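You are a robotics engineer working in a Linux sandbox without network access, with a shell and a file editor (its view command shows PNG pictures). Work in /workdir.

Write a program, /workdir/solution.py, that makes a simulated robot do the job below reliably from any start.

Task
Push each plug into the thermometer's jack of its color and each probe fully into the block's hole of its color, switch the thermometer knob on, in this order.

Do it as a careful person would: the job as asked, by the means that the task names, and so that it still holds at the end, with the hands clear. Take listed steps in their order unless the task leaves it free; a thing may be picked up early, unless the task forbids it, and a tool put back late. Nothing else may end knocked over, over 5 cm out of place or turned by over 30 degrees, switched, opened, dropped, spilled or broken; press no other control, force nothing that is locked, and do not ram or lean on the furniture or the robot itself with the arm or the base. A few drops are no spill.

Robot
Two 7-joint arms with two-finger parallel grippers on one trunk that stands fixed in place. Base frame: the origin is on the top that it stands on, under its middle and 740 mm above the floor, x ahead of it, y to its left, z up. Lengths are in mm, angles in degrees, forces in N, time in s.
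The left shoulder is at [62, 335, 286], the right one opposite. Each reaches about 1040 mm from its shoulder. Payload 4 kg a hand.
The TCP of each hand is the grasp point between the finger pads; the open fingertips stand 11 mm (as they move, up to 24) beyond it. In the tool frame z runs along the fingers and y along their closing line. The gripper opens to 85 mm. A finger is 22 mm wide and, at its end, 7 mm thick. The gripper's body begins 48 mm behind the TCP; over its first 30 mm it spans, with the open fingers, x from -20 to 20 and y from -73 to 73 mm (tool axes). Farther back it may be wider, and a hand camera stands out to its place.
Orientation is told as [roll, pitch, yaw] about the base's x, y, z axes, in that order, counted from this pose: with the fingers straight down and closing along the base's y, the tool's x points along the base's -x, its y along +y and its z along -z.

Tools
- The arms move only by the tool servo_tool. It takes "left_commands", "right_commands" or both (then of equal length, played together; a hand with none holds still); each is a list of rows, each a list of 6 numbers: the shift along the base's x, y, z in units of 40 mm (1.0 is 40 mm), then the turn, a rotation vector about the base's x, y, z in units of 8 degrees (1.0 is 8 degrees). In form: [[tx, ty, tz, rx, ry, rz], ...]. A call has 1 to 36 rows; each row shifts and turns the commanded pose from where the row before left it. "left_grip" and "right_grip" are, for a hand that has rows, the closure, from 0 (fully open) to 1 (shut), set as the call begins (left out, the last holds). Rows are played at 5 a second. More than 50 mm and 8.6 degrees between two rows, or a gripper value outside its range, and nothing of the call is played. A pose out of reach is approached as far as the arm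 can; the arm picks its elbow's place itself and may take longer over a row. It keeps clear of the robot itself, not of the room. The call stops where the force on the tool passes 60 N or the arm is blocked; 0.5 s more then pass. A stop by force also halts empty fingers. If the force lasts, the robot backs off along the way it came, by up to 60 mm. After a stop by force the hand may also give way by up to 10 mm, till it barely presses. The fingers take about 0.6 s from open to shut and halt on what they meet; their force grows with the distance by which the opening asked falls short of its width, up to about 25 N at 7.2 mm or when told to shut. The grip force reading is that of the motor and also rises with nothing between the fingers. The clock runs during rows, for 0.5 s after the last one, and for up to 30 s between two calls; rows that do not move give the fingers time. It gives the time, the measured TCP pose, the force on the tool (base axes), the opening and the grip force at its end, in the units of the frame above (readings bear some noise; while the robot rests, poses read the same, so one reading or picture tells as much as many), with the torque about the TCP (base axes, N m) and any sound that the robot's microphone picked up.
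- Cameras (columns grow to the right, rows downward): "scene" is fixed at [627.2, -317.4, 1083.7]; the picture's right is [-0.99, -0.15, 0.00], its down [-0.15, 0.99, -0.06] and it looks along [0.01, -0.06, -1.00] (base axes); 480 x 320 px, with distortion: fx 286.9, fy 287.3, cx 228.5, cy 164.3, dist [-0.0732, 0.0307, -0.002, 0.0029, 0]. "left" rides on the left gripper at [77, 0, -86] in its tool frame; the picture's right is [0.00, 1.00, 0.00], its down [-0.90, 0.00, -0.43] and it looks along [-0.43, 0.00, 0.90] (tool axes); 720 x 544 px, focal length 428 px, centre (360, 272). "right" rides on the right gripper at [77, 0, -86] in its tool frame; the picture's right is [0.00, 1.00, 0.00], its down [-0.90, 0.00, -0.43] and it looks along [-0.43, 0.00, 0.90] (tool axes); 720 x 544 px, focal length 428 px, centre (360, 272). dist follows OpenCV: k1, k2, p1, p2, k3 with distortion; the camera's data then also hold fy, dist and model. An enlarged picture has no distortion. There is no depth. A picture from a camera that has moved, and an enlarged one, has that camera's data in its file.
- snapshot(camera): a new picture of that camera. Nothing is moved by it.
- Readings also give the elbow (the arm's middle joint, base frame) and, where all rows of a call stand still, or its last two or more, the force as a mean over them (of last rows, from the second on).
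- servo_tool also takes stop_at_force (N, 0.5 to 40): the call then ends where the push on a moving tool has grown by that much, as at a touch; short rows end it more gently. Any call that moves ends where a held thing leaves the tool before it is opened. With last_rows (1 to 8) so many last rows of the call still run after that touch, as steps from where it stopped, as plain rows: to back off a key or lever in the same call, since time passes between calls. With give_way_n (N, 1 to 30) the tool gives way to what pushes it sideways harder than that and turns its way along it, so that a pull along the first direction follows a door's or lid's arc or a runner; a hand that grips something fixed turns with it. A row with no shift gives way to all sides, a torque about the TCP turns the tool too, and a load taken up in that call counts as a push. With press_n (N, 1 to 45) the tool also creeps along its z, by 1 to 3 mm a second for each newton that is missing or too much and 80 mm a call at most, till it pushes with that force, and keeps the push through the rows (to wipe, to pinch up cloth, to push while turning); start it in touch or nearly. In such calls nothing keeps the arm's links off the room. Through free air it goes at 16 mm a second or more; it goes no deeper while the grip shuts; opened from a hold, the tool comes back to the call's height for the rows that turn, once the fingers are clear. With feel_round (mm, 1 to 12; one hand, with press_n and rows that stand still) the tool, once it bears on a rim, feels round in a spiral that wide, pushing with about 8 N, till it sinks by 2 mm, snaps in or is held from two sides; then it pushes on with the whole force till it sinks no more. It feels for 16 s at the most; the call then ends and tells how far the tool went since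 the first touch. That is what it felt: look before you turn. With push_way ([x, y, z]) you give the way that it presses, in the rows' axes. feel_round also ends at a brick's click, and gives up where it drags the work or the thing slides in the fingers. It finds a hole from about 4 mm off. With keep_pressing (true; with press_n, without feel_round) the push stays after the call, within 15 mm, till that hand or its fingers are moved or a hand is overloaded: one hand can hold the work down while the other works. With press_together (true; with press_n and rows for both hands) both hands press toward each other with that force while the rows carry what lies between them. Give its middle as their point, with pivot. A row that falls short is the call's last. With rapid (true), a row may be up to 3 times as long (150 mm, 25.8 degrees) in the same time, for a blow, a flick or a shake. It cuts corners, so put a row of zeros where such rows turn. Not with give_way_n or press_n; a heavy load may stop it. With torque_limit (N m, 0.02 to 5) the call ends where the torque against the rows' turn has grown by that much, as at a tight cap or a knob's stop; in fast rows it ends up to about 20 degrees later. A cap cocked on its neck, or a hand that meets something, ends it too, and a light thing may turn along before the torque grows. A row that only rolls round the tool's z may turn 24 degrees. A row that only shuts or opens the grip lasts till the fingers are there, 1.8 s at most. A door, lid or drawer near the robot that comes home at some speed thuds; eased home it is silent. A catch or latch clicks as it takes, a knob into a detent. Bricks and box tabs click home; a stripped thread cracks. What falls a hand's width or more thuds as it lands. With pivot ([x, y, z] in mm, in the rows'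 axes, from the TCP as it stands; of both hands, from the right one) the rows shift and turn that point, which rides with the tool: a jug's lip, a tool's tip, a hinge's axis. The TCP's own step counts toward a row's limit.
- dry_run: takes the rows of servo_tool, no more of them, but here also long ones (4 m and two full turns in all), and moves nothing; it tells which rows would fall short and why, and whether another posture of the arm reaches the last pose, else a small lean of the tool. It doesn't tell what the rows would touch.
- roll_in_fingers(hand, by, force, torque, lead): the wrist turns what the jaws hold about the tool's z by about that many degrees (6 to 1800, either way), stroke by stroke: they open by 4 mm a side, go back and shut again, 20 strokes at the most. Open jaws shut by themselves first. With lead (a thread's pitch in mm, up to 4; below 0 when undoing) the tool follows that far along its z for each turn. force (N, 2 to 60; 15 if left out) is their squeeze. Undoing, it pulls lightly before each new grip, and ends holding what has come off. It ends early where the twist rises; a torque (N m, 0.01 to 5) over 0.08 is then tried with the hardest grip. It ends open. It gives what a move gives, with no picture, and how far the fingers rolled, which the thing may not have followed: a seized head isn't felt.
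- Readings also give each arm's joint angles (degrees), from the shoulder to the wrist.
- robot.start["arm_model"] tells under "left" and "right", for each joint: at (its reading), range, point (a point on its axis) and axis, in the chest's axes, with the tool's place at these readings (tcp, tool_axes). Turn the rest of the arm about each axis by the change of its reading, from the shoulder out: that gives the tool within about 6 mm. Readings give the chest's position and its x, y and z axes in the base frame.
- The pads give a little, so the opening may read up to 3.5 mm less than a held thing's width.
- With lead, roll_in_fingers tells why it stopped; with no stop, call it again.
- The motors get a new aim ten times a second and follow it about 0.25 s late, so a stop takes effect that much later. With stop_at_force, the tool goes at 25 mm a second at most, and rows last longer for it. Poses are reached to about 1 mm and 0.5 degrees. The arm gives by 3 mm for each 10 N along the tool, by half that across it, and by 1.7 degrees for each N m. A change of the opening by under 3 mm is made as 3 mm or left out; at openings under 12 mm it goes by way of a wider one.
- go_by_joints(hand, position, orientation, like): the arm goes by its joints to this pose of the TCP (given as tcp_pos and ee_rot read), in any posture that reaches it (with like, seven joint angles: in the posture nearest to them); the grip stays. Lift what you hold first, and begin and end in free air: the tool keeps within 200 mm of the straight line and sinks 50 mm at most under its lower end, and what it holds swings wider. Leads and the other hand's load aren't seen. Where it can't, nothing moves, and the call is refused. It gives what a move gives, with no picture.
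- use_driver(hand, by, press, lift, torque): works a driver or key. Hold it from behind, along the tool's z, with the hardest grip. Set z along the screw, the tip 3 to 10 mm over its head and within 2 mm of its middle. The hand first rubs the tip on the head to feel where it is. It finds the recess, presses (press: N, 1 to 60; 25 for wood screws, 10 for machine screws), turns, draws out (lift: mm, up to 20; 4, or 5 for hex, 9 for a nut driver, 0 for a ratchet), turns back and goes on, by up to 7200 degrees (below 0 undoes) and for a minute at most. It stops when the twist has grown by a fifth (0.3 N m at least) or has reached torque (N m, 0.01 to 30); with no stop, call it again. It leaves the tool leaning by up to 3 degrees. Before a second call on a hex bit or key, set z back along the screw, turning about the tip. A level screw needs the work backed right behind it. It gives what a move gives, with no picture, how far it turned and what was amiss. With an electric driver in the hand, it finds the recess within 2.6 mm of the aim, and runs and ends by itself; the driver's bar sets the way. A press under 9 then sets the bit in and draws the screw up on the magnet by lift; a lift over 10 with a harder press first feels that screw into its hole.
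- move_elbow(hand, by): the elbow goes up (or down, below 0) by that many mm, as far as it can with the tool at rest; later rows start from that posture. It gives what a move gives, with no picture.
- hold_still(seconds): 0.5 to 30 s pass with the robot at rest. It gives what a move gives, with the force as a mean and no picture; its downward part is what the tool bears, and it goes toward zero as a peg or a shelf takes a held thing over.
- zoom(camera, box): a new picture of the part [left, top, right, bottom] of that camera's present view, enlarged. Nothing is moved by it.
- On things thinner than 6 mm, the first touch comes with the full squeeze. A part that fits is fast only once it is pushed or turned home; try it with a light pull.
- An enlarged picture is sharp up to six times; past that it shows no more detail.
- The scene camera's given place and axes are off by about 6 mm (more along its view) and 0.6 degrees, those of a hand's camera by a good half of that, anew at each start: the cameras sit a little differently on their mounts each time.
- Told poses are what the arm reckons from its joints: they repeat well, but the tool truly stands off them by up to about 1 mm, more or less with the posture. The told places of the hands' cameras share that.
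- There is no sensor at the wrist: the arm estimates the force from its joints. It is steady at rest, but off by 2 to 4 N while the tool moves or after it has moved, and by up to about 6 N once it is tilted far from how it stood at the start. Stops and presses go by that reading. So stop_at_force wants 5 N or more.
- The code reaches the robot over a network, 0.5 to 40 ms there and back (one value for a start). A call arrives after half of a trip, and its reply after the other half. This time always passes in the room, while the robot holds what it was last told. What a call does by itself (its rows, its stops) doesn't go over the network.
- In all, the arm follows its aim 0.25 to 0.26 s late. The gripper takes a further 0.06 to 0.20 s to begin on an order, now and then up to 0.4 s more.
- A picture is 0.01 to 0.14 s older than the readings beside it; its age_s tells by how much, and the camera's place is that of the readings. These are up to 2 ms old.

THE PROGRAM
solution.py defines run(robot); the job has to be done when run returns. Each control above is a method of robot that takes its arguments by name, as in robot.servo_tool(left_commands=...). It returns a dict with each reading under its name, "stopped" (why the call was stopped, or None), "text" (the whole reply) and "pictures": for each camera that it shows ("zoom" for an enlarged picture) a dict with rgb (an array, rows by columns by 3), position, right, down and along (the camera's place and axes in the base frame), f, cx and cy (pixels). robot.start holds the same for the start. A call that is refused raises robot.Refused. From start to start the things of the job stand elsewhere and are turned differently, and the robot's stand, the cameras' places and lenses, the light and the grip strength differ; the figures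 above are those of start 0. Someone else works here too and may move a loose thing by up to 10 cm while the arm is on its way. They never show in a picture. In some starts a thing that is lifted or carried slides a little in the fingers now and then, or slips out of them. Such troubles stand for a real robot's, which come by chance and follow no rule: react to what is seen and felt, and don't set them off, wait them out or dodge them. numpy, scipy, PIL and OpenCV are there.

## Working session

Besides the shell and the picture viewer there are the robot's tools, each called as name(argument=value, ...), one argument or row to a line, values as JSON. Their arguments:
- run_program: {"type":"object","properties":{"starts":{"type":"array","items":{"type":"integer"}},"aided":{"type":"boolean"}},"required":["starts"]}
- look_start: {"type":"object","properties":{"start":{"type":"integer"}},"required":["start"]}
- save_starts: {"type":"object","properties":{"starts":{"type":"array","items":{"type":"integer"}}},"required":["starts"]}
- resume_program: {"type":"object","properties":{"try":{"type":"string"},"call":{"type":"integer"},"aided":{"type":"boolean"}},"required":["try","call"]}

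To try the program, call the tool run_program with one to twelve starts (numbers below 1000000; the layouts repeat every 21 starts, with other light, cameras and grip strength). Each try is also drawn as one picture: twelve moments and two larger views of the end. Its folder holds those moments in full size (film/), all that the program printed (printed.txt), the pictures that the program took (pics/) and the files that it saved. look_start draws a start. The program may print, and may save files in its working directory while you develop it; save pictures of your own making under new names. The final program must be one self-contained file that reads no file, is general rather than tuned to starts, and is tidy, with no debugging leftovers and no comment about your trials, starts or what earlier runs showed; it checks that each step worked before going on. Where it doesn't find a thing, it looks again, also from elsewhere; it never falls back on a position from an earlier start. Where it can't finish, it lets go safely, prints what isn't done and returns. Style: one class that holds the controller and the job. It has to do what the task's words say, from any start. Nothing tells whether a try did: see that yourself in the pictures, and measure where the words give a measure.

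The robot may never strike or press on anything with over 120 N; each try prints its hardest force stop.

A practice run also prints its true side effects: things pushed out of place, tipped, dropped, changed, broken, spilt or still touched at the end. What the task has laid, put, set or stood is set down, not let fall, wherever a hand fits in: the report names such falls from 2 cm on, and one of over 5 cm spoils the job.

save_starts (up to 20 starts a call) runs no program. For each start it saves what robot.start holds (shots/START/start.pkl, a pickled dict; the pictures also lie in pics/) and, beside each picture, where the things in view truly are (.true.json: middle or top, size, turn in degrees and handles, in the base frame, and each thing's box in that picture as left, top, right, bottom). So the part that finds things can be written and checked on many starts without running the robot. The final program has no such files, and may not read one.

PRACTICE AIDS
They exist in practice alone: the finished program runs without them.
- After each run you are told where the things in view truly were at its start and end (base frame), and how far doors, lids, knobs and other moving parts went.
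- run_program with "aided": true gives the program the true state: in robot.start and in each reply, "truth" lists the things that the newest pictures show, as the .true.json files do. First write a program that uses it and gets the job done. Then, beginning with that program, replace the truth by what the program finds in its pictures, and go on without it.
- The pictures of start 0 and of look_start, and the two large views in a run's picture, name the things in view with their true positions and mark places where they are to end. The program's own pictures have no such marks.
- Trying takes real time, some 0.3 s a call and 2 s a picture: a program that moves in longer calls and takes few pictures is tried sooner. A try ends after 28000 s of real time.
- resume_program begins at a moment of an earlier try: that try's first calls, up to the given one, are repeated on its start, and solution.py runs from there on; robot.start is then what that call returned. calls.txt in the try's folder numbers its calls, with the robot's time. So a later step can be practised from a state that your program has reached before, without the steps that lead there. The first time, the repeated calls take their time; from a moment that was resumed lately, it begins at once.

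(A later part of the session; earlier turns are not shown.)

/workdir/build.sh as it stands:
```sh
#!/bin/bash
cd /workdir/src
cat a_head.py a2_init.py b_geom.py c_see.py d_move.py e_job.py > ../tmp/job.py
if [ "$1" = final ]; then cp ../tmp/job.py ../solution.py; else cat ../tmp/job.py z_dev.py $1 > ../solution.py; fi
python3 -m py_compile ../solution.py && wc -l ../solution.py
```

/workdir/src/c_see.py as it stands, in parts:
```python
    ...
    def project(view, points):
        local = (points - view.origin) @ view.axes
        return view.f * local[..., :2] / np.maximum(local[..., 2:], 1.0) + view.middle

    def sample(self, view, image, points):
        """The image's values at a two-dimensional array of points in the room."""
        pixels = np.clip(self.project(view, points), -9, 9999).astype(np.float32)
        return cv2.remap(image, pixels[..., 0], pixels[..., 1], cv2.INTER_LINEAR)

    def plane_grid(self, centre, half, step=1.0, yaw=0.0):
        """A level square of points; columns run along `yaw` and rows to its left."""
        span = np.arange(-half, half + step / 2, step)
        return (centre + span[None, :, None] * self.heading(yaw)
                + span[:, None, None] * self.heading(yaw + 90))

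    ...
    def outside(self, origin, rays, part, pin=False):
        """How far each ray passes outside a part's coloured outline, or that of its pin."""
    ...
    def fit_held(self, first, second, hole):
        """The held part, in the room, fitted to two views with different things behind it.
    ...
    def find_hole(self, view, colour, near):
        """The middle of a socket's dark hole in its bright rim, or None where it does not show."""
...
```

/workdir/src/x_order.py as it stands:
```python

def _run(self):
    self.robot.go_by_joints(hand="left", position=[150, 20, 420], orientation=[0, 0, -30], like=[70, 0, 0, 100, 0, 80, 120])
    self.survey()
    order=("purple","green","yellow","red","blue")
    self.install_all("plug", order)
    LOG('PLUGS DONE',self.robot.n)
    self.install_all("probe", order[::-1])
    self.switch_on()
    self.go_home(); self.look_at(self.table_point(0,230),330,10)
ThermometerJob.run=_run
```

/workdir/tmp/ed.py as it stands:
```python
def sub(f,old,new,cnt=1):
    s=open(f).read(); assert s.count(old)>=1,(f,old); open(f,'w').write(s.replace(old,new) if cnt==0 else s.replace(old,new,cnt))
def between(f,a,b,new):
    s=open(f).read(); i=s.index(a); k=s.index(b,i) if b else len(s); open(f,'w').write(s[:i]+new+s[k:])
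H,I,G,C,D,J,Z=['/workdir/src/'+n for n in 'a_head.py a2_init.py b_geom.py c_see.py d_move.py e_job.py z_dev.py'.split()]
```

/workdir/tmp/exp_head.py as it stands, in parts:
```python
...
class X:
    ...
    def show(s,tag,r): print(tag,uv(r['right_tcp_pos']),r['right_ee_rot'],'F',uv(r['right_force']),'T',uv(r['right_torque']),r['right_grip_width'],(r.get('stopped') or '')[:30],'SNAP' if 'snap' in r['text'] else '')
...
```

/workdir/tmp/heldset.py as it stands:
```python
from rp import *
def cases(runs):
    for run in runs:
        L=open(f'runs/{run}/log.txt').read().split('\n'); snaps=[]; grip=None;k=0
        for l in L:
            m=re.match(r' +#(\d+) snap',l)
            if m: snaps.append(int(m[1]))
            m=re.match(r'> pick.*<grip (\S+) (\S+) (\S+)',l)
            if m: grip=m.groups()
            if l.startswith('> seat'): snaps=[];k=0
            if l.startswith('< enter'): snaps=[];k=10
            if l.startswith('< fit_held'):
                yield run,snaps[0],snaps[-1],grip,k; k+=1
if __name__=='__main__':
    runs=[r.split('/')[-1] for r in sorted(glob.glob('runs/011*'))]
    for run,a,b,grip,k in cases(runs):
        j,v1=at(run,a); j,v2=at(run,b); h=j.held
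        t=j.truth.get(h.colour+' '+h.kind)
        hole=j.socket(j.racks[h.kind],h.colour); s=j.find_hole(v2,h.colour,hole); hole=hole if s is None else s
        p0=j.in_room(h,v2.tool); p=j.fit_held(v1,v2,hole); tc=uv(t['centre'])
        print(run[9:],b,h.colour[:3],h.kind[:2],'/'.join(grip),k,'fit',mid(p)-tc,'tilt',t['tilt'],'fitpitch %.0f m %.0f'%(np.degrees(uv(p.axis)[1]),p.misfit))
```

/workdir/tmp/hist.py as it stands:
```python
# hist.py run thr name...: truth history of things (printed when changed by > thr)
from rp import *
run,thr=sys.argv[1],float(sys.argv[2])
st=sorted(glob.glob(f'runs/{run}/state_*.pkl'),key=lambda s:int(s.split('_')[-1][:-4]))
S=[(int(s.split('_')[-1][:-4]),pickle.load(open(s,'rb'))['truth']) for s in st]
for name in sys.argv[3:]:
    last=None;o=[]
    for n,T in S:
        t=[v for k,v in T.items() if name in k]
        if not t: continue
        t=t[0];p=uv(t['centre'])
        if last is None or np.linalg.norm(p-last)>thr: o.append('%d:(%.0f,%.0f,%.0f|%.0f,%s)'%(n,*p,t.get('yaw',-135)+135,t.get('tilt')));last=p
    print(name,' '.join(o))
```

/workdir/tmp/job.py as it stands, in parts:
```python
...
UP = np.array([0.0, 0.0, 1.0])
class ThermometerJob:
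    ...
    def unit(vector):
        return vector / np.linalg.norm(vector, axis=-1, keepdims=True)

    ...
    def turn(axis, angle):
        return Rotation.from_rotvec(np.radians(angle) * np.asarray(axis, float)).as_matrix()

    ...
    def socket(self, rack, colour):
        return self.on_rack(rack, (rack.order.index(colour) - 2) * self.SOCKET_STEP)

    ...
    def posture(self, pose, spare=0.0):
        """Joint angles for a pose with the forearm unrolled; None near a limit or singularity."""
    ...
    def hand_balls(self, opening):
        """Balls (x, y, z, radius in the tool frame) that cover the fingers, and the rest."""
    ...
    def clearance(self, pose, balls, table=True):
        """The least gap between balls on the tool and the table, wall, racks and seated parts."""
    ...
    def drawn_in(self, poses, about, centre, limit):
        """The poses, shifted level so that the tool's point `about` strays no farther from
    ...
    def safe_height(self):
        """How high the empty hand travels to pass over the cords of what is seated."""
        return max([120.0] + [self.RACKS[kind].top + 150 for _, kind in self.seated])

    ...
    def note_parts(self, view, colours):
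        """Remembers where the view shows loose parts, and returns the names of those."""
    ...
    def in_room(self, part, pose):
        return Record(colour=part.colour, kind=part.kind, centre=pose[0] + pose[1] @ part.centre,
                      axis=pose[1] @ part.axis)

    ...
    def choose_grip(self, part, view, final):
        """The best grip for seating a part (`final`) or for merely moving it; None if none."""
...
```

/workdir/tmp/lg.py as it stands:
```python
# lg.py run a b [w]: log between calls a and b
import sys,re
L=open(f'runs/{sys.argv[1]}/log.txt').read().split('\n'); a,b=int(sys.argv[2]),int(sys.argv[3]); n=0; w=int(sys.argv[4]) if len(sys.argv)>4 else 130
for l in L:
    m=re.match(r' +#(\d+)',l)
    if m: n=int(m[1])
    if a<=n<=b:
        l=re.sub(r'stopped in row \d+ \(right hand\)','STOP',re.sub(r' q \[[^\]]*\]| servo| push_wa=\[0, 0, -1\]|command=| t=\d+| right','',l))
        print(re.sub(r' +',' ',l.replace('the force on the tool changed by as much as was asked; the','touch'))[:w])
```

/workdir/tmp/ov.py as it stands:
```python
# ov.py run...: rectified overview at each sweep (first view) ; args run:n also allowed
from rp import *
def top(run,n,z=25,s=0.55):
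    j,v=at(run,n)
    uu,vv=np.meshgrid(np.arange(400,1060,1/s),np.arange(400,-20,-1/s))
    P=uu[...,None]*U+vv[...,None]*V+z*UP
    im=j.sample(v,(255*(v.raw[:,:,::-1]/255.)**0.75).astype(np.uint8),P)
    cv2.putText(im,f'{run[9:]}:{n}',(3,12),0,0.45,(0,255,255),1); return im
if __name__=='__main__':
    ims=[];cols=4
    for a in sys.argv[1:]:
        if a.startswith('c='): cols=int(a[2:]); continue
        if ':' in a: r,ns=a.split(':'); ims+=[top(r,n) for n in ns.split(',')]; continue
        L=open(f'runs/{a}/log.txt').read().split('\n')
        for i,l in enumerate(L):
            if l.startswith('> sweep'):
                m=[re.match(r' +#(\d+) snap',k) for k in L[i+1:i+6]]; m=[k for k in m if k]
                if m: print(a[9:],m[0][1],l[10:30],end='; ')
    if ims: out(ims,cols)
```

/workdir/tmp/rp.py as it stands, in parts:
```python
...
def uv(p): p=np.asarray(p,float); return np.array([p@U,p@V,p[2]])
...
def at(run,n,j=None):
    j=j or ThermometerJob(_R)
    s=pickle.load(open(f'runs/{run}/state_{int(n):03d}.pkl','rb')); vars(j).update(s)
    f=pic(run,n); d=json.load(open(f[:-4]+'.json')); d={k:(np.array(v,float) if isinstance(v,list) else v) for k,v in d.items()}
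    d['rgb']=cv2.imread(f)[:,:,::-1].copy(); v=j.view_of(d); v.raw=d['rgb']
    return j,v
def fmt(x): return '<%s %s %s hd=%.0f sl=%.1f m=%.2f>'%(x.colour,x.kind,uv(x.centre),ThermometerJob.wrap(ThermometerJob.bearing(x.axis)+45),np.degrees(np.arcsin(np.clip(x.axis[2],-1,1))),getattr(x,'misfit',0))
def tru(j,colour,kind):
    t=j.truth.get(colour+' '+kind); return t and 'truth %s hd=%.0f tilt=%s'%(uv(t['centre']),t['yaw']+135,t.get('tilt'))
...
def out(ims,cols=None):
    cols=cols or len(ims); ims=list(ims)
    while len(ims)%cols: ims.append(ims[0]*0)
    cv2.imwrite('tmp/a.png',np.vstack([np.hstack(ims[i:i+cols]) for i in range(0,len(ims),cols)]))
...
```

```bash
cd /workdir; cat > tmp/t22.py <<'E'
from heldset import *
ims=[]
for run,a,b in (('011_start1',27,29),('011_start1',27,31),('011_start4',100,102),('011_start4',27,29)):
    j,v1=at(run,a); j,v2=at(run,b); h=j.held
    p0=j.in_room(h,v2.tool); p=j.fit_held(v1,v2,j.socket(j.racks['plug'],h.colour))
    print(fmt(p0),fmt(p),tru(j,h.colour,'plug'))
    v1.origin,v1.axes=v2.origin,v2.axes
    ims+=[show(j,v1,[p0],(330,290,390,390),3),show(j,v1,[p],(330,290,390,390),3)]
out(ims)
E
python3 tmp/t22.py
```

```text
<purple plug [793.4 202.5  86.2] hd=-178 sl=89.8 m=0.00> <purple plug [792.5 203.7  87.2] hd=78 sl=82.2 m=25.07> truth [792.7 202.9  80. ] hd=84 tilt=3
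<purple plug [793.4 201.5  86.4] hd=85 sl=89.7 m=0.00> <purple plug [792.6 205.3  87. ] hd=78 sl=86.2 m=25.51> truth [792.7 204.4  82. ] hd=85 tilt=7
<yellow plug [665.8 196.4  85.6] hd=115 sl=89.8 m=0.00> <yellow plug [665.1 196.4  86.9] hd=90 sl=84.0 m=20.87> truth [665.4 195.9  82. ] hd=80 tilt=1
<purple plug [789.7 198.9  86.1] hd=-80 sl=89.7 m=0.00> <purple plug [788.6 199.   85.8] hd=48 sl=89.8 m=10.32> truth [788.4 198.7  83. ] hd=86 tilt=1
```

View /workdir/tmp/a.png

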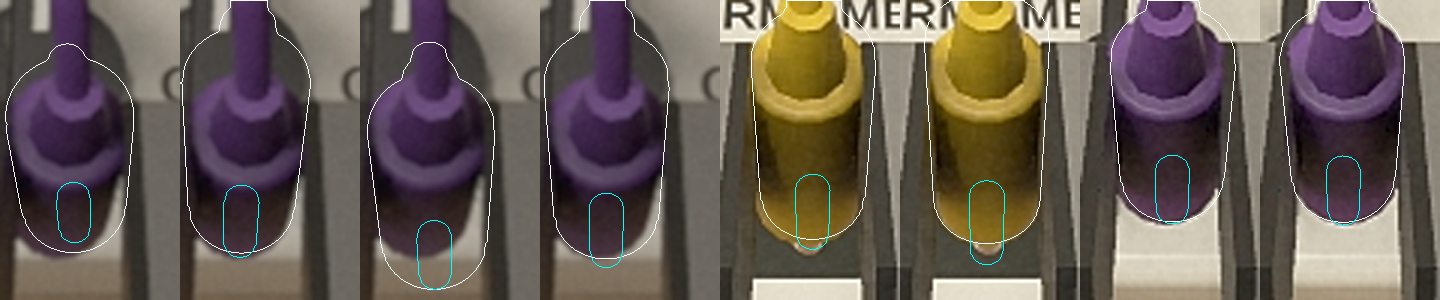

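```bash
cd /workdir; python3 - <<'E'
import sys; sys.path.insert(0,'tmp')
from ed import *
between(C,'    def fit_held(','    def find_hole(','''    def fit_held(self, first, second, hole):
        """The held part, in the room, fitted to two views with different things behind it.

        Its body is the colour that both views share, and what changes between them lies behind
        it. Its rear face is brighter than its side. A needle shows against the disc round `hole`.
        """
        part, axes = self.in_room(self.held, second.tool), second.tool[1]
        size, origin = self.PARTS[part.kind], second.origin
        ways = np.stack([part.axis, axes[:, 1], np.cross(part.axis, axes[:, 1])])
        scale = np.linalg.norm(part.centre - origin) / second.f
        body = np.minimum(1.5 * np.minimum(first.masks[part.colour], second.masks[part.colour]), 1)
        change = np.linalg.norm(2 * np.log(first.rgb / second.rgb), axis=2)
        # Between the pads the body mirrors the fingers, so colour that is missing counts little
        # unless something behind it shows there. The cord does not count at all.
        behind = 0.2 + 0.8 * np.clip((change - 0.4) / 0.4, 0, 1)
        thick = cv2.morphologyEx(np.maximum(body, behind < 0.5), cv2.MORPH_OPEN,
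                                 cv2.getStructuringElement(cv2.MORPH_ELLIPSE, (21, 21)))
        window = np.s_[190:450:2, 310:410]
        free = ((second.open > 0) & (body < thick + 0.3))[window]
        rays, body, behind = second.rays[window][free] @ second.axes.T, body[window][free], behind[window][free]
        disc = self.plane_grid(hole, 12.5, 0.5)
        radius = np.linalg.norm(disc - hole, axis=2)
        others = sum(mask for name, mask in second.masks.items() if name != part.colour)
        shown = ((radius > 3.8) & (radius < 12.5) & (self.sample(second, second.open - others, disc) > 0.7)
                 & (part.kind == "probe"))
        disc_rays = self.unit(disc - origin)[shown]
        bare = 1 - self.sample(second, second.masks[part.colour], disc)[shown]
        arc = np.radians(np.arange(-50, 51, 10))[:, None]
        shades = {soft: cv2.GaussianBlur(first.shade + second.shade, (0, 0), 1.5 * soft) / 2 for soft in (1.5, 0.5)}

        def shape(x):
            axis = self.unit(self.turn(axes[:, 1], x[3]) @ part.axis + np.radians(x[4]) * axes[:, 1])
            return Record(colour=part.colour, kind=part.kind, axis=axis,
                          centre=part.centre + x[:3] @ ways + size.half / 2 * (part.axis - axis))

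        def errors(x, soft, keep):
            trial = shape(x)
            miss = 0.5 - 0.5 * np.tanh(self.outside(origin, rays[keep], trial) / soft) - body[keep]
            miss *= np.where(miss > 0, behind[keep], 1.0)
            needle = 0.5 - 0.5 * np.tanh(self.outside(origin, disc_rays, trial, True) / soft) - bare
            spokes = np.cos(arc) * np.cross(axes[:, 1], trial.axis) + np.sin(arc) * axes[:, 1]
            rim = trial.centre + size.half * trial.axis + np.stack(
                [(size.radius + step) * spokes for step in (-0.5 - soft / 2, 0.5 + soft / 2)])
            face, side = self.sample(second, shades[soft], rim)
            return np.concatenate([1.4 * scale * miss, 0.5 * needle, 2 * np.exp(2 * np.minimum(side - face, 0)),
                                   np.arcsinh(x / (2.5, 2.0, 1.0, 5.0, 0.7))])

        fits = []
        for slide, pitch in product((0, -8, 8), (0, -6, 6, -15, 15, -28, 28)):
            x = np.array([slide, 0, 0, pitch, 0], float)
            for soft, margin in ((1.5, 9), (0.5, 3)):
                keep = self.outside(origin, rays, shape(x)) < margin
                x = least_squares(lambda y: errors(x + y - 1, soft, keep), np.ones(5), method="lm", diff_step=0.1,
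                                  max_nfev=70, xtol=1e-3, ftol=1e-3).x + x - 1
            fits.append((np.sum(errors(x, 0.5, np.s_[:]) ** 2), *x))
        misfit, *x = min(fits)
        return Record(**vars(shape(np.array(x))), misfit=misfit)

''')
E
./build.sh x_order.py; time python3 tmp/heldset.py | cut -c1-75 | sed 's/fitpitch/p/; s/ fit / /' | paste - - ; python3 tmp/t22.py >/dev/null
```

```text
1227 ../solution.py
0 29 pur pl 33/0/6 0 [2.9 0.5 2.2] tilt 1 p -1 m 8	0 61 gre pl 33/0/6 0 [2.8 0.2 1.9] tilt 0 p -1 m 7
0 107 yel pl 33/0/6 0 [2.2 0.9 3.3] tilt 5 p 2 m 6	0 155 red pl 33/0/6 0 [2.9 1.1 1.4] tilt 1 p -2 m 7
0 166 red pl 33/0/6 10 [2.2 1.8 1.7] tilt 4 p 2 m 6	0 230 blu pl 33/0/6 0 [3.4 4.4 2.3] tilt 6 p -9 m 14
0 240 blu pl 33/0/6 10 [3.5 5.4 0.4] tilt 4 p -11 m 14	0 272 blu pr 33/-10/0 0 [2.5 2.3 1.5] tilt 2 p -2 m 78
0 274 blu pr 33/-10/0 1 [ 1.8  2.6 -1.2] tilt 0 p -0 m 60	0 306 red pr 33/-10/7 0 [ 2.1  3.2 -1.5] tilt 1 p 0 m 66
0 317 red pr 33/-10/7 10 [ 2.9  4.6 -3.6] tilt 2 p -1 m 123	0 319 red pr 33/-10/7 11 [ 2.9  3.6 -4.1] tilt 2 p 2 m 61
1 29 pur pl 38/20/6 0 [-0.3 -0.5  2.8] tilt 3 p -1 m 9	1 31 pur pl 38/20/6 1 [-0.  -1.1  3.4] tilt 7 p -6 m 11
1 41 pur pl 38/20/6 10 [-0.5  1.7 -2.4] tilt 20 p -18 m 35	1 73 gre pl 23/0/6 0 [-0.   0.5 -0.7] tilt 1 p -2 m 25
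1 115 yel pl 33/0/6 0 [-0.3  0.8  1. ] tilt 1 p -2 m 4	1 161 red pl 28/0/3 0 [ 0.5  0.8 -1. ] tilt 1 p -1 m 5
1 208 blu pl 33/0/6 0 [-0.   1.2 -0.7] tilt 1 p -2 m 6	1 240 blu pr 33/-20/7 0 [-0.1  1.5 -1.6] tilt 1 p -1 m 12
1 271 red pr 33/0/7 0 [ 0.   1.4 -1.3] tilt 0 p -0 m 43	10 44 pur pl 33/0/6 0 [-0.8  1.7 -2.8] tilt 4 p -6 m 5
10 75 gre pl 33/0/6 0 [ 0.3  0.9 -1. ] tilt 1 p -1 m 5	10 120 yel pl 33/0/6 0 [ 0.2  0.8 -0.5] tilt 2 p -1 m 4
4 29 pur pl 33/0/6 0 [0.4 0.5 0. ] tilt 1 p -1 m 5	4 60 gre pl 33/0/6 0 [ 0.2 -0.4  1.7] tilt 1 p 0 m 6
4 102 yel pl 28/0/6 0 [-0.4  0.7 -0.1] tilt 1 p -0 m 4	4 149 red pl 28/0/6 0 [0.4 0.7 0.5] tilt 3 p 0 m 5
4 159 red pl 28/0/6 10 [-0.3  0.3 -0. ] tilt 1 p -2 m 7	4 205 blu pl 33/0/6 0 [-0.5  0.7  1.5] tilt 1 p -2 m 8
5 43 pur pl 33/0/6 0 [-0.4  0.2  0.3] tilt 0 p -1 m 4	5 54 pur pl 33/0/6 10 [-0.5  0.7 -1.5] tilt 3 p 2 m 4
5 84 gre pl 23/10/6 0 [-0.3  0.9 -1.2] tilt 3 p 1 m 6	5 127 yel pl 28/0/6 0 [-0.5  0.2 -0.5] tilt 1 p -1 m 5
5 231 red pl 33/0/6 0 [-0.2  0.9  0.2] tilt 4 p 2 m 4	5 241 red pl 33/0/6 10 [-0.   0.4 -1.1] tilt 2 p -4 m 5
5 273 blu pl 33/-10/6 0 [-0.6  0.1 -0.8] tilt 2 p 0 m 4	5 303 blu pr 33/0/7 0 [-0.3  1.  -0.7] tilt 1 p -1 m 32
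5 348 red pr 28/0/7 0 [-0.6  0.6 -0. ] tilt 0 p -0 m 9	5 395 yel pr 28/0/7 0 [-0.5  2.  -1.7] tilt 1 p -2 m 22
5 428 gre pr 33/0/7 0 [-0.6  0.6 -1.6] tilt 1 p -0 m 8	5 458 pur pr 33/0/7 0 [-0.   1.4 -0.7] tilt 1 p -0 m 31
real	0m40.269s
user	0m40.022s
sys	0m0.383s
```

View /workdir/tmp/a.png

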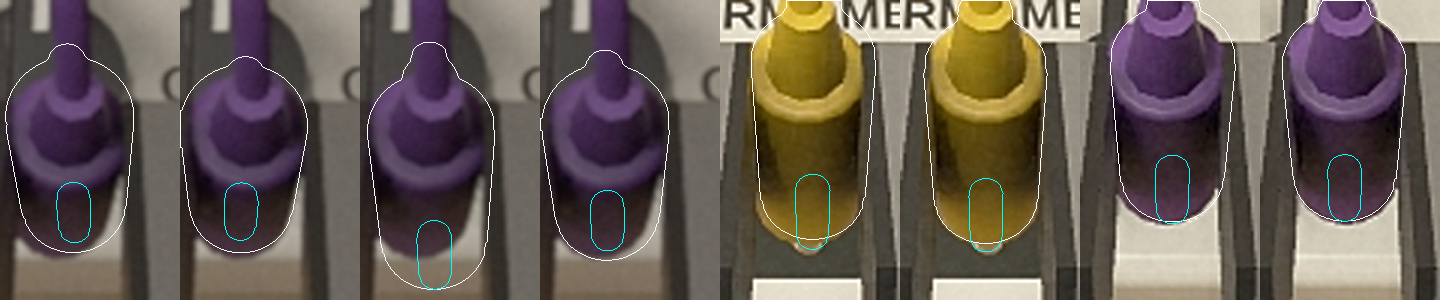

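```bash
cd /workdir; cat > tmp/t22.py <<'E'
from heldset import *
ims=[]
for run,a,b in (('011_start0',228,230),('011_start0',238,240),('011_start1',71,73)):
    j,v1=at(run,a); j,v2=at(run,b); h=j.held
    p=j.fit_held(v1,v2,j.socket(j.racks['plug'],h.colour))
    v1.origin,v1.axes=v2.origin,v2.axes
    B=(330,290,400,400)
    M=np.minimum(v1.masks[h.colour],v2.masks[h.colour]); Dd=np.linalg.norm(np.log(v1.rgb)*2-np.log(v2.rgb)*2,axis=2)
    X=(np.dstack([1-v2.open,M,np.clip(Dd/0.8,0,1)])*255).astype(np.uint8)[B[1]:B[3],B[0]:B[2]]
    ims+=[show(j,v1,[p],B,2),show(j,v2,[],B,2),cv2.resize(X,None,fx=2,fy=2)]
out(ims)
E
python3 tmp/t22.py
```

```text
(no output)
```

View /workdir/tmp/a.png

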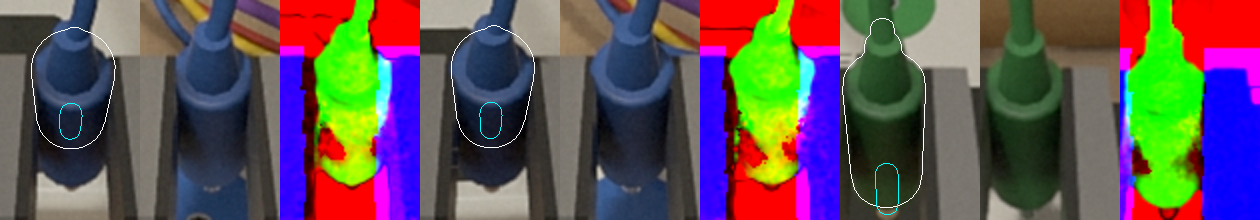

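```bash
cd /workdir; python3 - <<'E'
import sys; sys.path.insert(0,'tmp')
from ed import *
sub(C,'''(change - 0.4) / 0.4, 0, 1)
        thick = cv2.morphologyEx(np.maximum(body, behind < 0.5), cv2.MORPH_OPEN,
                                 cv2.getStructuringElement(cv2.MORPH_ELLIPSE, (21, 21)))
''','''(change - 0.7) / 0.4, 0, 1)
        thick = np.maximum(body, behind < 0.5)
        for operation, pixels in ((cv2.MORPH_CLOSE, 9), (cv2.MORPH_OPEN, 19)):
            thick = cv2.morphologyEx(thick, operation, cv2.getStructuringElement(cv2.MORPH_ELLIPSE, (pixels, pixels)))
''')
sub(C,'rim = trial.centre + size.half * trial.axis + np.stack(','rim = trial.centre + (size.half - 1) * trial.axis + np.stack(')
E
./build.sh x_order.py; python3 tmp/heldset.py | cut -c1-75 | sed 's/fitpitch/p/; s/ fit / /; s/ [0-9]*\/[-0-9]*\/[0-9]* [0-9]* / /; s/tilt /t/' | paste - - - 
```

```text
1228 ../solution.py
0 29 pur pl [2.8 0.6 2.5] t1 p 0 m 59	0 61 gre pl [ 2.7 -0.2  1.9] t0 p 3 m 84	0 107 yel pl [2.1 0.8 3.9] t5 p 4 m 58
0 155 red pl [2.9 0.9 1.9] t1 p -1 m 56	0 166 red pl [2.3 1.8 2.2] t4 p 3 m 32	0 230 blu pl [3.  0.9 1.6] t6 p 4 m 93
0 240 blu pl [3.4 1.7 0.1] t4 p 2 m 92	0 272 blu pr [2.5 2.  3. ] t2 p -2 m 128	0 274 blu pr [1.8 2.  1.6] t0 p 0 m 131
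0 306 red pr [ 1.5 -1.6 -1.3] t1 p 6 m 140	0 317 red pr [ 2.9  4.3 -2.2] t2 p -1 m 161	0 319 red pr [ 3.   3.1 -2. ] t2 p 2 m 141
1 29 pur pl [-0.3  1.2  5.6] t3 p 13 m 76	1 31 pur pl [-0.3 -2.4 10. ] t7 p 11 m 84	1 41 pur pl [-0.6  2.1 -0.8] t20 p -12 m 57
1 73 gre pl [-0.   0.1  0.6] t1 p 0 m 121	1 115 yel pl [-0.4  0.6  1.8] t1 p 0 m 67	1 161 red pl [ 0.5  0.7 -0.4] t1 p -0 m 93
1 208 blu pl [ 0.   1.2 -0.2] t1 p -1 m 33	1 240 blu pr [ 0.   1.2 -0.2] t1 p -0 m 79	1 271 red pr [0.2 0.7 1.9] t0 p 0 m 58
10 44 pur pl [-0.6  1.5 -2. ] t4 p -5 m 30	10 75 gre pl [ 0.4  0.9 -0.7] t1 p -1 m 84	10 120 yel pl [ 0.2  0.7 -0.2] t2 p 0 m 36
4 29 pur pl [0.4 0.3 1.2] t1 p 1 m 33	4 60 gre pl [ 0.2 -0.4  2.2] t1 p 2 m 107	4 102 yel pl [-0.3  0.6  0.4] t1 p 0 m 5
4 149 red pl [0.5 0.6 0.9] t3 p 1 m 54	4 159 red pl [-0.3 -0.   1. ] t1 p 0 m 84	4 205 blu pl [-0.4  0.7  1.9] t1 p -1 m 36
5 43 pur pl [-0.2 -0.2  2. ] t0 p 1 m 36	5 54 pur pl [-0.5  0.5 -0.7] t3 p 4 m 77	5 84 gre pl [-0.3  0.5  0.3] t3 p 3 m 116
5 127 yel pl [-0.5  0.2 -0.2] t1 p -0 m 5	5 231 red pl [-0.3  0.8  1. ] t4 p 4 m 66	5 241 red pl [-0.1  0.1  0.1] t2 p -1 m 93
5 273 blu pl [-0.6  0.1 -0.4] t2 p 1 m 56	5 303 blu pr [-0.6  0.5  1.4] t1 p -1 m 135	5 348 red pr [-0.4  0.3  1.6] t0 p -0 m 97
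5 395 yel pr [-0.1  0.9  2. ] t1 p -2 m 122	5 428 gre pr [-0.4  0.3  0.2] t1 p 0 m 175	5 458 pur pr [0.2 0.8 2. ] t1 p 0 m 138
```

```bash
cd /workdir; python3 - <<'E'
import sys; sys.path.insert(0,'tmp')
from ed import *
between(C,'        behind = 0.2 + 0.8','        window = np.s_[190','''        behind = 0.2 + 0.8 * np.clip((change - 0.5) / 0.4, 0, 1)
        thick = cv2.morphologyEx(body, cv2.MORPH_OPEN, cv2.getStructuringElement(cv2.MORPH_ELLIPSE, (21, 21)))
        thick[int(self.project(second, part.centre + size.half * part.axis)[1]):] = 1
''')
sub(C,'(size.half - 1) * trial.axis','(size.half - 0.7) * trial.axis')
E
./build.sh x_order.py; python3 tmp/heldset.py | cut -c1-75 | sed 's/fitpitch/p/; s/ fit / /; s/ [0-9]*\/[-0-9]*\/[0-9]* [0-9]* / /; s/tilt /t/' | paste - - - 
```

```text
1227 ../solution.py
0 29 pur pl [2.9 0.8 1.8] t1 p -1 m 9	0 61 gre pl [2.8 0.4 1.6] t0 p -0 m 8	0 107 yel pl [2.2 1.  3.2] t5 p 3 m 7
0 155 red pl [2.9 1.  1.5] t1 p -1 m 7	0 166 red pl [2.3 2.  1.5] t4 p 2 m 7	0 230 blu pl [3.1 1.1 1. ] t6 p 4 m 13
0 240 blu pl [ 3.4  1.8 -0.2] t4 p 1 m 15	0 272 blu pr [2.4 2.6 0.7] t2 p -2 m 66	0 274 blu pr [ 1.8  2.6 -1. ] t0 p 0 m 60
0 306 red pr [ 2.1  3.4 -1.8] t1 p 1 m 66	0 317 red pr [ 2.9  4.5 -3.4] t2 p -1 m 76	0 319 red pr [ 2.9  3.8 -4.3] t2 p 2 m 62
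1 29 pur pl [-0.3 -0.4  3.1] t3 p -1 m 8	1 31 pur pl [-0.  -1.2  3.1] t7 p -5 m 8	1 41 pur pl [-0.5  1.8 -2.6] t20 p -18 m 34
1 73 gre pl [-0.   0.5 -0.6] t1 p -1 m 5	1 115 yel pl [-0.3  0.8  0.9] t1 p -2 m 4	1 161 red pl [ 0.5  0.8 -0.8] t1 p -1 m 5
1 208 blu pl [-0.   1.3 -0.7] t1 p -1 m 6	1 240 blu pr [-0.2  1.6 -1.6] t1 p -1 m 10	1 271 red pr [-0.1  1.5 -1.5] t0 p -0 m 13
10 44 pur pl [-0.8  1.7 -2.8] t4 p -5 m 5	10 75 gre pl [ 0.3  0.9 -0.9] t1 p -1 m 5	10 120 yel pl [ 0.1  0.8 -0.8] t2 p -0 m 4
4 29 pur pl [0.4 0.5 0.3] t1 p -1 m 5	4 60 gre pl [ 0.2 -0.2  1.5] t1 p 0 m 6	4 102 yel pl [-0.4  0.6  0.1] t1 p 0 m 5
4 149 red pl [0.5 0.7 0.8] t3 p 1 m 6	4 159 red pl [-0.2  0.4 -0.2] t1 p -1 m 7	4 205 blu pl [-0.5  0.8  1.6] t1 p -1 m 7
5 43 pur pl [-0.3  0.2  0.3] t0 p -1 m 5	5 54 pur pl [-0.5  0.8 -1.7] t3 p 2 m 4	5 84 gre pl [-0.3  0.9 -1. ] t3 p 1 m 6
5 127 yel pl [-0.5  0.3 -0.4] t1 p -0 m 5	5 231 red pl [-0.2  0.9  0.5] t4 p 2 m 5	5 241 red pl [-0.   0.4 -1.1] t2 p -3 m 6
5 273 blu pl [-0.6  0.2 -0.9] t2 p 0 m 5	5 303 blu pr [-0.3  1.  -0.6] t1 p -1 m 74	5 348 red pr [-0.6  0.6  0.2] t0 p -0 m 48
5 395 yel pr [-0.5  2.1 -1.9] t1 p -2 m 52	5 428 gre pr [-0.6  0.8 -1.9] t1 p 0 m 74	5 458 pur pr [-0.   1.3 -0.5] t1 p -0 m 55
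```

```bash
cd /workdir; python3 tmp/lg.py 011_start8 15 36 135 | grep -v '^loose'; python3 tmp/hist.py 011_start8 3 "purple plug" "purple probe" | cut -c1-400
```

```text
 #15 snapshot
 #16 12 [696.6 123. 124.3] F [ 2. 1.9 -0.6] w 85.2 
 #17 snapshot
< calibrate ([-1.1 -1.1 -3.3 -0.1 -0. -0. ],0.15)
mount [-1.1 -1.1 -3.3 -0.1 -0. -0. ] (<rack plug [704.6 194.4 34. ] -0.1>,<rack probe [688.4 313.2 80. ] -2.6>) -45.12527218026205
 #18 3 grip=0.0 [696.6 123.2 124.4] F [ 2.1 2.3 -0.7] w 85.2 
> sweep (((purple,plug)))
 #19 10 [613.4 92.8 345.4] F [ 0.1 -0.5 1.5] w 85.2 
 #20 snapshot
> install ((purple,plug))
> inspect ((purple,plug))
 #21 9 [565.6 64.3 143.9] F [ 0.7 1.2 -0.4] w 85.2 
 #22 snapshot
< inspect (<purple plug c=[565.3 136.1 6. ] hd=94 sl=0 m=0.05>,<view 22>)
 truth [565.7 132.9 6. ] hd 94.0 tilt 90 err [-0.2 1.1 -0. ]
< choose_grip None
< choose_grip <grip 20 -50 -26 cost 43>
> pick (<purple plug c=[565.3 136.1 6. ] hd=94 sl=0 m=0.05>,<view 22>,<grip 20 -50 -26 cost 43>)
 #23 3 grip=0.47 [565.8 64.4 144. ] F [0.6 1.5 0.1] w 45.2 
 #24 13 [569.6 112.5 81.7] F [-1.3 0.1 -2.1] w 45.2 
 #25 snapshot
 #26 3 grip=0.52 [569.5 112.6 81.7] F [-1.2 0.1 -2.1] w 41.2 
 #27 3 [569.9 112.9 43. ] F [-0.4 0.8 -1.1] w 41.2 
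 #28 7 stop_at=6 [569.9 113.4 24.9] F [-0.6 0.8 0.8] w 41.2 
 #29 4 grip=1.0 [570.6 113.3 26.1] F [-0.6 0.2 3.5] w 0.0 
 #30 3 grip=0.52 [570.6 113.3 26.2] F [-1.6 0.4 -0.9] w 41.2 
 #31 3 [583.6 125.5 76.6] F [ 0.7 -0.6 -0.6] w 41.2 
!! pick the fingers did not close on it
 #32 3 grip=0.0 [583.2 126.2 75.7] F [ 1.1 -0.1 -0.4] w 85.2 
> sweep (((purple,plug)))
 #33 13 [614.5 92.6 346.5] F [1.5 2.4 0.2] w 85.2 
 #34 snapshot
> install ((purple,plug))
> inspect ((purple,plug))
 #35 9 [577.4 76. 143.4] F [ 2.2 0.5 -0.3] w 85.2 
 #36 snapshot
< inspect (<purple plug c=[578.2 147.4 6. ] hd=88 sl=0 m=0.06>,<view 36>)
 truth [577.7 145. 6. ] hd 88.0 tilt 90 err [ 0.4 0.5 -0. ]
< choose_grip None
< choose_grip None
> tow ((purple,plug))
> inspect ((purple,probe))
purple plug 6:(566,133,6|94,90) 34:(578,145,6|88,90) 53:(581,143,6|99,90) 70:(432,-190,-734|313,90)
purple probe 6:(525,97,7|94,90) 53:(457,9,7|93,90) 70:(653,-44,-733|17,90)
```

```bash
cd /workdir; python3 tmp/lg.py 011_start8 37 71 135 | grep -v '^loose\|snapshot\|truth'; python3 tmp/pv.py 011_start8 0.6 3 22 25 36 53 57 70 2>&1 | tail -1; grep -o '#[0-9]* snap' runs/011_start8/log.txt | tr -d 'snap\n' | cut -c1-120
```

```text
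 #37 5 [523.3 56.1 144.5] F [0.6 0.7 0.3] w 85.2 
< inspect (<purple probe c=[522.9 126.8 7. ] hd=93 sl=0 m=0.05>,<view 38>)
< choose_grip <grip 20 0 0 cost 3>
> pick (<purple probe c=[522.9 126.8 7. ] hd=93 sl=0 m=0.05>,<view 38>,<grip 20 0 0 cost 3>)
 #39 3 grip=0.47 [523.3 56.3 144.6] F [0.6 0.8 0.5] w 45.2 
 #40 10 [523.2 130.3 82.2] F [-0.3 0.1 -0.4] w 45.2 
 #42 3 grip=0.71 [523. 130.3 82.2] F [-0.3 0.2 -0.5] w 25.2 
 #43 3 [522.8 131. 43. ] F [-2.4 0. 0.3] w 25.2 
 #44 7 stop_at=6 [522.8 131. 26.3] F [-1.7 -0.1 1.4] w 25.2 STOP: touch 
 #45 1 [522.8 131. 27.3] F [-1.7 0. 1.1] w 25.2 
 #46 4 grip=1.0 [522.8 131. 27.3] F [-1.7 0.1 1. ] w 13.6 
 #47 4 [522.8 131.1 72. ] F [-0.4 0.8 -0.5] w 13.6 
 #48 6 [455.3 43.5 51.8] F [-0.9 -0.2 -0.4] w 13.6 
 #49 11 stop_at=6 [455.9 43.4 26.9] F [-0.8 1. -0.3] w 13.6 STOP: touch
 #50 3 grip=0.67 [456. 43.3 26.9] F [-1. 1.1 -0.7] w 28.4 
 #51 4 [455. 54.2 100.9] F [ 0.2 0.1 -1. ] w 28.4 
> inspect ((purple,plug))
 #52 9 [578.2 75.9 143.4] F [0.2 1.4 1. ] w 28.4 
< inspect (<purple plug c=[580.1 145.2 6. ] hd=100 sl=0 m=0.06>,<view 53>)
< choose_grip None
< choose_grip None
> tow ((purple,plug))
> inspect ((purple,probe))
 #54 7 [485. -24.5 144.8] F [ 1.5 0.6 -0.1] w 28.4 
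< inspect (<purple probe c=[455.6 39.1 7. ] hd=93 sl=0 m=0.05>,<view 55>)
< choose_grip <grip 35 0 0 cost 5>
> pick (<purple probe c=[455.6 39.1 7. ] hd=93 sl=0 m=0.05>,<view 55>,<grip 35 0 0 cost 5>)
 #56 3 grip=0.47 [485.1 -24.5 144.7] F [ 2.2 1.3 -0.4] w 45.2 
 #57 13 [455.1 46. 82.2] F [-0.1 -0.4 0.8] w 45.2 
 #59 3 grip=0.71 [455. 46. 82.2] F [-0.2 -0.5 0.8] w 25.2 
 #60 3 [455.2 45.3 42.1] F [ 0. 0.1 -0.6] w 25.2 
 #61 7 stop_at=6 [455.1 45.8 25.9] F [-1.3 -0.1 1.2] w 25.2 STOP: touch 
 #62 1 [455.1 46. 26.9] F [-1.4 -0.3 0.6] w 25.2 
 #63 4 grip=1.0 [455.1 46. 26.9] F [-1.4 -0.2 0.4] w 13.6 
 #64 4 [455. 45.7 71.9] F [-0.6 1.6 -1.7] w 13.6 
 #65 6 [388.3 -41.7 51.6] F [-1.1 -0.1 -0.9] w 13.6 
 #66 11 stop_at=6 [389.4 -41.9 26.2] F [1.8 0.4 0. ] w 13.6 STOP: touch
 #67 3 grip=0.67 [388.3 -42.1 26.1] F [ 0.7 0.3 -0.9] w 28.4 
 #68 4 [387.5 -25. 95.7] F [-1.1 1.4 -2.4] w 28.4 heard: thud, thud, thud
> inspect ((purple,plug))
 #69 11 [580.2 74.9 144.1] F [0. 1.1 0.8] w 28.4 
> sweep (((purple,plug)))
 #71 9 [614.5 92.1 345.6] F [0.5 0.1 0.1] w 28.4 
ValueError: 57 is not in list
#6 #8 #13 #15 #17 #20 #22 #25 #34 #36 #38 #41 #53 #55 #58 #70 #72 #74 #76 #78 #80 #82 #84 #86 #88 #90 #92 #94 #97 #99 #1
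```

```bash
cd /workdir; for r in 0 1 4 5; do grep -A6 'PLUGS DONE' runs/011_start$r/log.txt | grep -o '#[0-9]* snap' | head -2 | tr '\n' ' '; echo; done; python3 tmp/ov.py 011_start1 011_start5 011_start4
```

```text
#224 snap #226 snap 
#219 snap 
#287 snap #289 snap 
1 14 (purple,plug))); 1 59 (green,plug))); 1 87 (yellow,plug))); 1 132 (red,plug))); 1 178 (blue,plug))); 1 224 (blue,probe))); 1 256 (red,probe))); 1 287 (yellow,probe))); 1 295 (yellow,probe))); 1 303 (yellow,probe))); 5 14 (purple,plug))); 5 68 (green,plug))); 5 98 (yellow,plug))); 5 141 (red,plug))); 5 201 (red,plug))); 5 257 (blue,plug))); 5 287 (blue,probe))); 5 319 (red,probe))); 5 366 (yellow,probe))); 5 411 (green,probe))); 5 444 (purple,probe))); 4 14 (purple,plug))); 4 45 (green,plug))); 4 74 (yellow,plug))); 4 117 (red,plug))); 4 174 (blue,plug))); 4 219 (blue,probe))); 4 231 (blue,probe))); 4 245 (blue,probe))); 
```

```bash
cd /workdir; python3 tmp/ov.py 011_start0:14,125,184,254 011_start1:14,132,178,224 011_start5:14,141,257,287 011_start4:14,117,174,219 2>&1 | tail -1 || true; grep -o '#[0-9]* snap' runs/011_start0/log.txt | tr -d 'snap\n' | cut -c230-420
```

```text
FileNotFoundError: [Errno 2] No such file or directory: 'runs/011_start0/state_254.pkl'
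38 #240 #248 #251 #258 #260 #263 #270 #272 #274 #283 #286 #290 #292 #295 #304 #306 #315 #317 #319 #331 #334 #338 #340 #342 #344 #346 #348 #350 #352 #354 #357 #359 #361 #363 #365 #367 #369 #37
```

```bash
cd /workdir; python3 tmp/ov.py 011_start0:14,125,184,258 011_start1:14,132,178,224 011_start5:14,141,257,287 011_start4:14,117,174,219 2>&1 | tail -1
```

```text
(no output)
```

View /workdir/tmp/a.png

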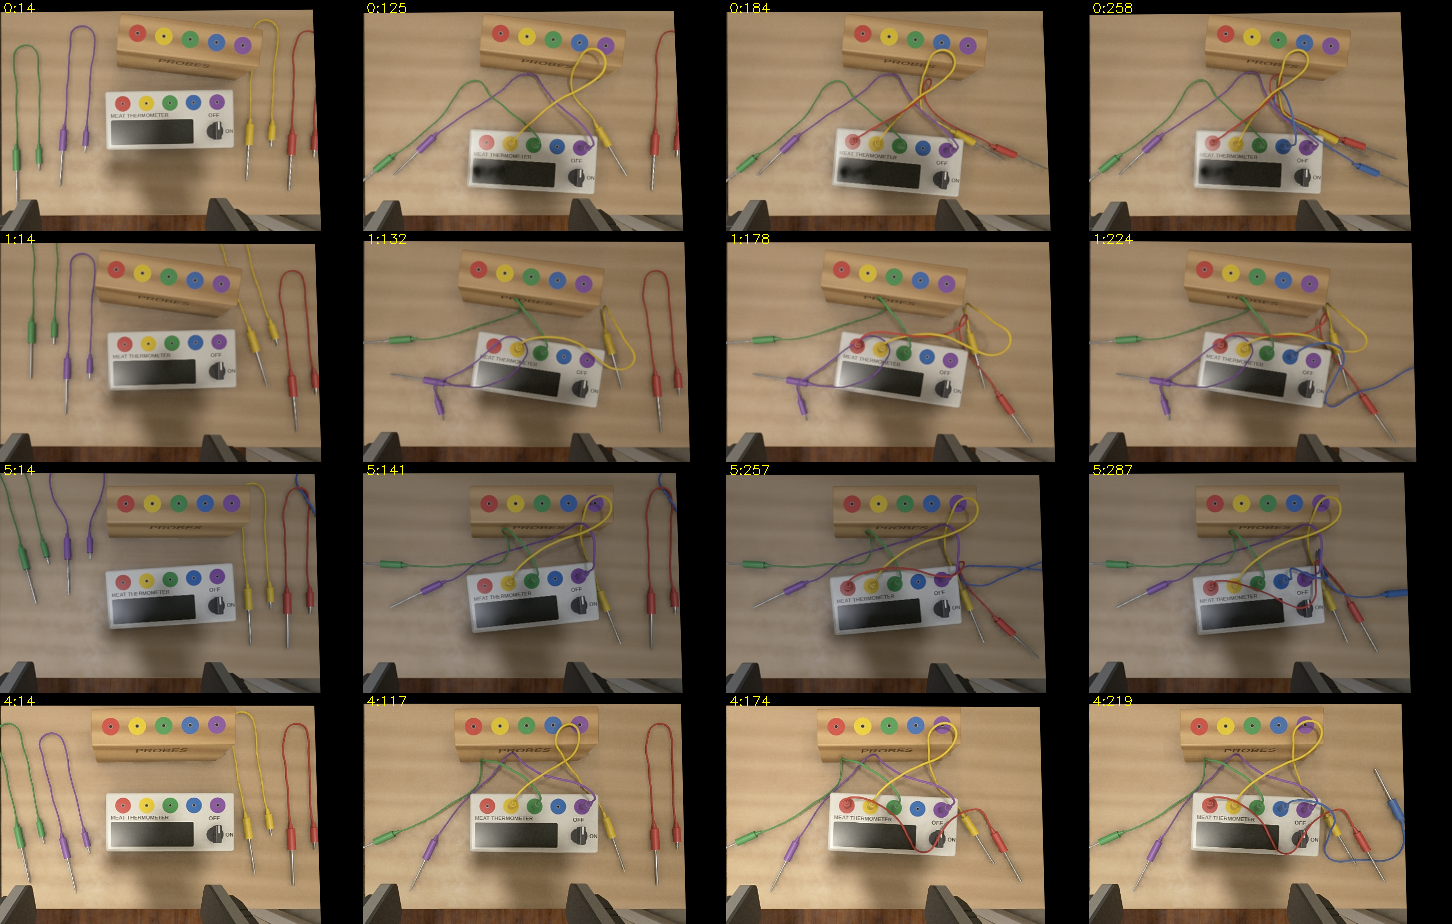

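```bash
cd /workdir; grep -A8 'install ((blue,probe' runs/011_start4/log.txt | grep -v '^    #.*servo' | head -8 | cut -c1-140; cat > tmp/t23.py <<'E'
from rp import *
for run,n,name in (('011_start10',138,('red','plug')),('011_start4',221,('blue','probe'))):
    j,v=at(run,n); j.note_parts(v,j.COLOURS); p=j.loose[name]
    g=j.choose_grip(p,v,True) or j.choose_grip(p,v,False); j.opening=45
    goal=(g.pose[0]+55*UP,g.pose[1]); print(fmt(p),g.lean,g.twist,j.posture(goal),j.posture((j.tcp,j.axes)),j.safe_height())
    balls=np.vstack(j.hand_balls(45))
    stops=[(j.tcp,j.axes),(j.tcp*(1,1,0)+184*UP,j.axes),(goal[0]*(1,1,0)+184*UP,goal[1]),goal]
    poses=[stops[0]]+[q for a,b in zip(stops,stops[1:]) for q in j.between(a,b,np.zeros(3),36)]
    poses=j.drawn_in(poses,-j.hand*UP,j.shoulder,j.upper+j.fore-25)
    for q in poses: print(uv(q[0]),j.posture(q),'%.0f'%j.clearance(q,balls))
E
python3 tmp/t23.py | cut -c1-110
```

```text
> install ((blue,probe))
> inspect ((blue,probe))
    #221 snapshot right
< inspect (<blue probe c=[970.3 190.2   7. ] hd=-63 sl=0 m=0.07>,<view 221>)
  truth [956.7 217.1   7. ] hd 297.0 tilt 90 err [ 0.1 -0.1 -0. ]
< choose_grip None
< choose_grip <grip 35 -28 -9 cost 26>
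> pick (<blue probe c=[970.3 190.2   7. ] hd=-63 sl=0 m=0.07>,<view 221>,<grip 35 -28 -9 cost 26>)
<red plug [979.7 120.    6. ] hd=95 sl=0.0 m=0.05> -20 -15 [-31.8  73.2 -18.5  24.4   0.   73.8  62.5] [-31.5 
[923.7  76.  144.1] [-31.5  46.9 -10.6  71.3   0.   40.   20.2] 49
[923.7  76.  164.1] [-31.5  45.6 -10.7  69.9   0.   42.6  19.9] 49
[923.7  76.  184. ] [-31.5  44.5 -10.8  68.3   0.   45.4  19.7] 49
[932.9  82.7 184. ] [-33.1  47.2 -13.5  62.9   0.   49.9  26.8] 41
[942.1  89.3 184. ] [-33.9  50.3 -15.5  56.6   0.   55.1  33.8] 33
[951.3  96.  184. ] [-34.1  53.9 -17.   49.    0.   61.2  40.7] 27
[960.5 102.6 184. ] [-33.6  58.1 -17.9  39.8   0.   68.4  47.3] 17
[969.7 109.3 184. ] [-32.2  63.7 -18.3  27.2   0.   77.6  53.8] 5
[959.8 110.3 184. ] [-32.   64.9 -19.1  24.4   0.   81.7  60. ] 5
[967.8 112.6 150. ] [-31.9  67.7 -18.8  24.4   0.   79.   60.9] 7
[974.2 114.5 116. ] [-31.9  70.4 -18.6  24.4   0.   76.4  61.7] 9
[979.  115.9  82. ] [-31.8  73.2 -18.5  24.4   0.   73.8  62.5] 11
<blue probe [970.3 190.2   7. ] hd=-63 sl=0.0 m=0.07> 35 -28 [ -34.3   77.2  -34.2   24.9    0.    68.9 -106.9
[942.6 126.7 145.4] [-33.7  56.8 -19.6  51.5   0.   56.2  45.3] 34
[942.6 126.7 164.7] [-33.6  55.8 -19.6  49.9   0.   58.7  44.9] 34
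[942.6 126.7 184. ] [-33.4  55.  -19.7  48.    0.   61.4  44.4] 34
[943.6 129.7 184. ] [-32.7  56.2 -19.4  44.9   0.   64.1  37.1] 30
[944.7 132.6 184. ] [-32.1  57.6 -19.3  41.7   0.   66.9  29.8] 30
[945.8 135.6 184. ] [-31.6  59.  -19.3  38.3   0.   69.8  22.6] 22
[946.9 138.5 184. ] [-31.1  60.6 -19.5  34.8   0.   72.6  15.4] 25
[947.9 141.5 184. ] [-30.7  62.3 -19.8  31.    0.   75.6   8.3] 27
[949.  144.4 184. ] [-30.3  64.  -20.3  27.1   0.   78.5   1.2] 28
[947.4 146.5 184. ] [-30.2  65.1 -20.9  24.9   0.   80.4  -5.9] 28
[943.4 147.7 184. ] [-30.5  65.2 -21.8  24.9   0.   81.  -13. ] 26
[939.9 149.2 184. ] [-30.8  65.4 -22.8  24.9   0.   81.5 -20. ] 24
[937.  150.9 184. ] [-31.2  65.6 -23.9  24.9   0.   81.8 -27.1] 22
[934.8 152.8 184. ] [-31.5  65.8 -25.   24.9   0.   82.  -34.1] 19
[933.3 155.  184. ] [-31.9  66.1 -26.1  24.9   0.   82.1 -41.2] 17
[932.4 157.4 184. ] [-32.3  66.3 -27.2  24.9   0.   82.1 -48.2] 14
[932.2 160.1 184. ] [-32.7  66.6 -28.3  24.9   0.   81.8 -55.2] 12
[932.7 162.9 184. ] [-33.1  66.9 -29.4  24.9   0.   81.5 -62.2] 10
[933.8 166.  184. ] [-33.4  67.2 -30.4  24.9   0.   81.  -69.2] 8
[935.6 169.2 184. ] [-33.7  67.6 -31.4  24.9   0.   80.4 -76.2] 6
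[937.9 172.6 184. ] [-34.   67.9 -32.3  24.9   0.   79.7 -83.3] 4
[940.8 176.2 184. ] [-34.2  68.2 -33.1  24.9   0.   78.9 -90.3] 3
[944.2 179.8 184. ] [-34.4  68.5 -33.8  24.9   0.   77.9 -97.3] 2
[948.  183.6 184. ] [ -34.5   68.7  -34.4   24.9    0.    76.9 -104.4] 2
[952.2 187.5 184. ] [ -34.6   69.   -34.9   24.9    0.    75.8 -111.5] 2
[958.4 189.3 149.9] [ -34.5   71.7  -34.6   24.9    0.    73.5 -109.9] 4
[963.1 190.7 115.8] [ -34.4   74.5  -34.4   24.9    0.    71.2 -108.4] 5
[966.1 191.6  81.7] [ -34.3   77.2  -34.2   24.9    0.    68.9 -106.9] 6
```

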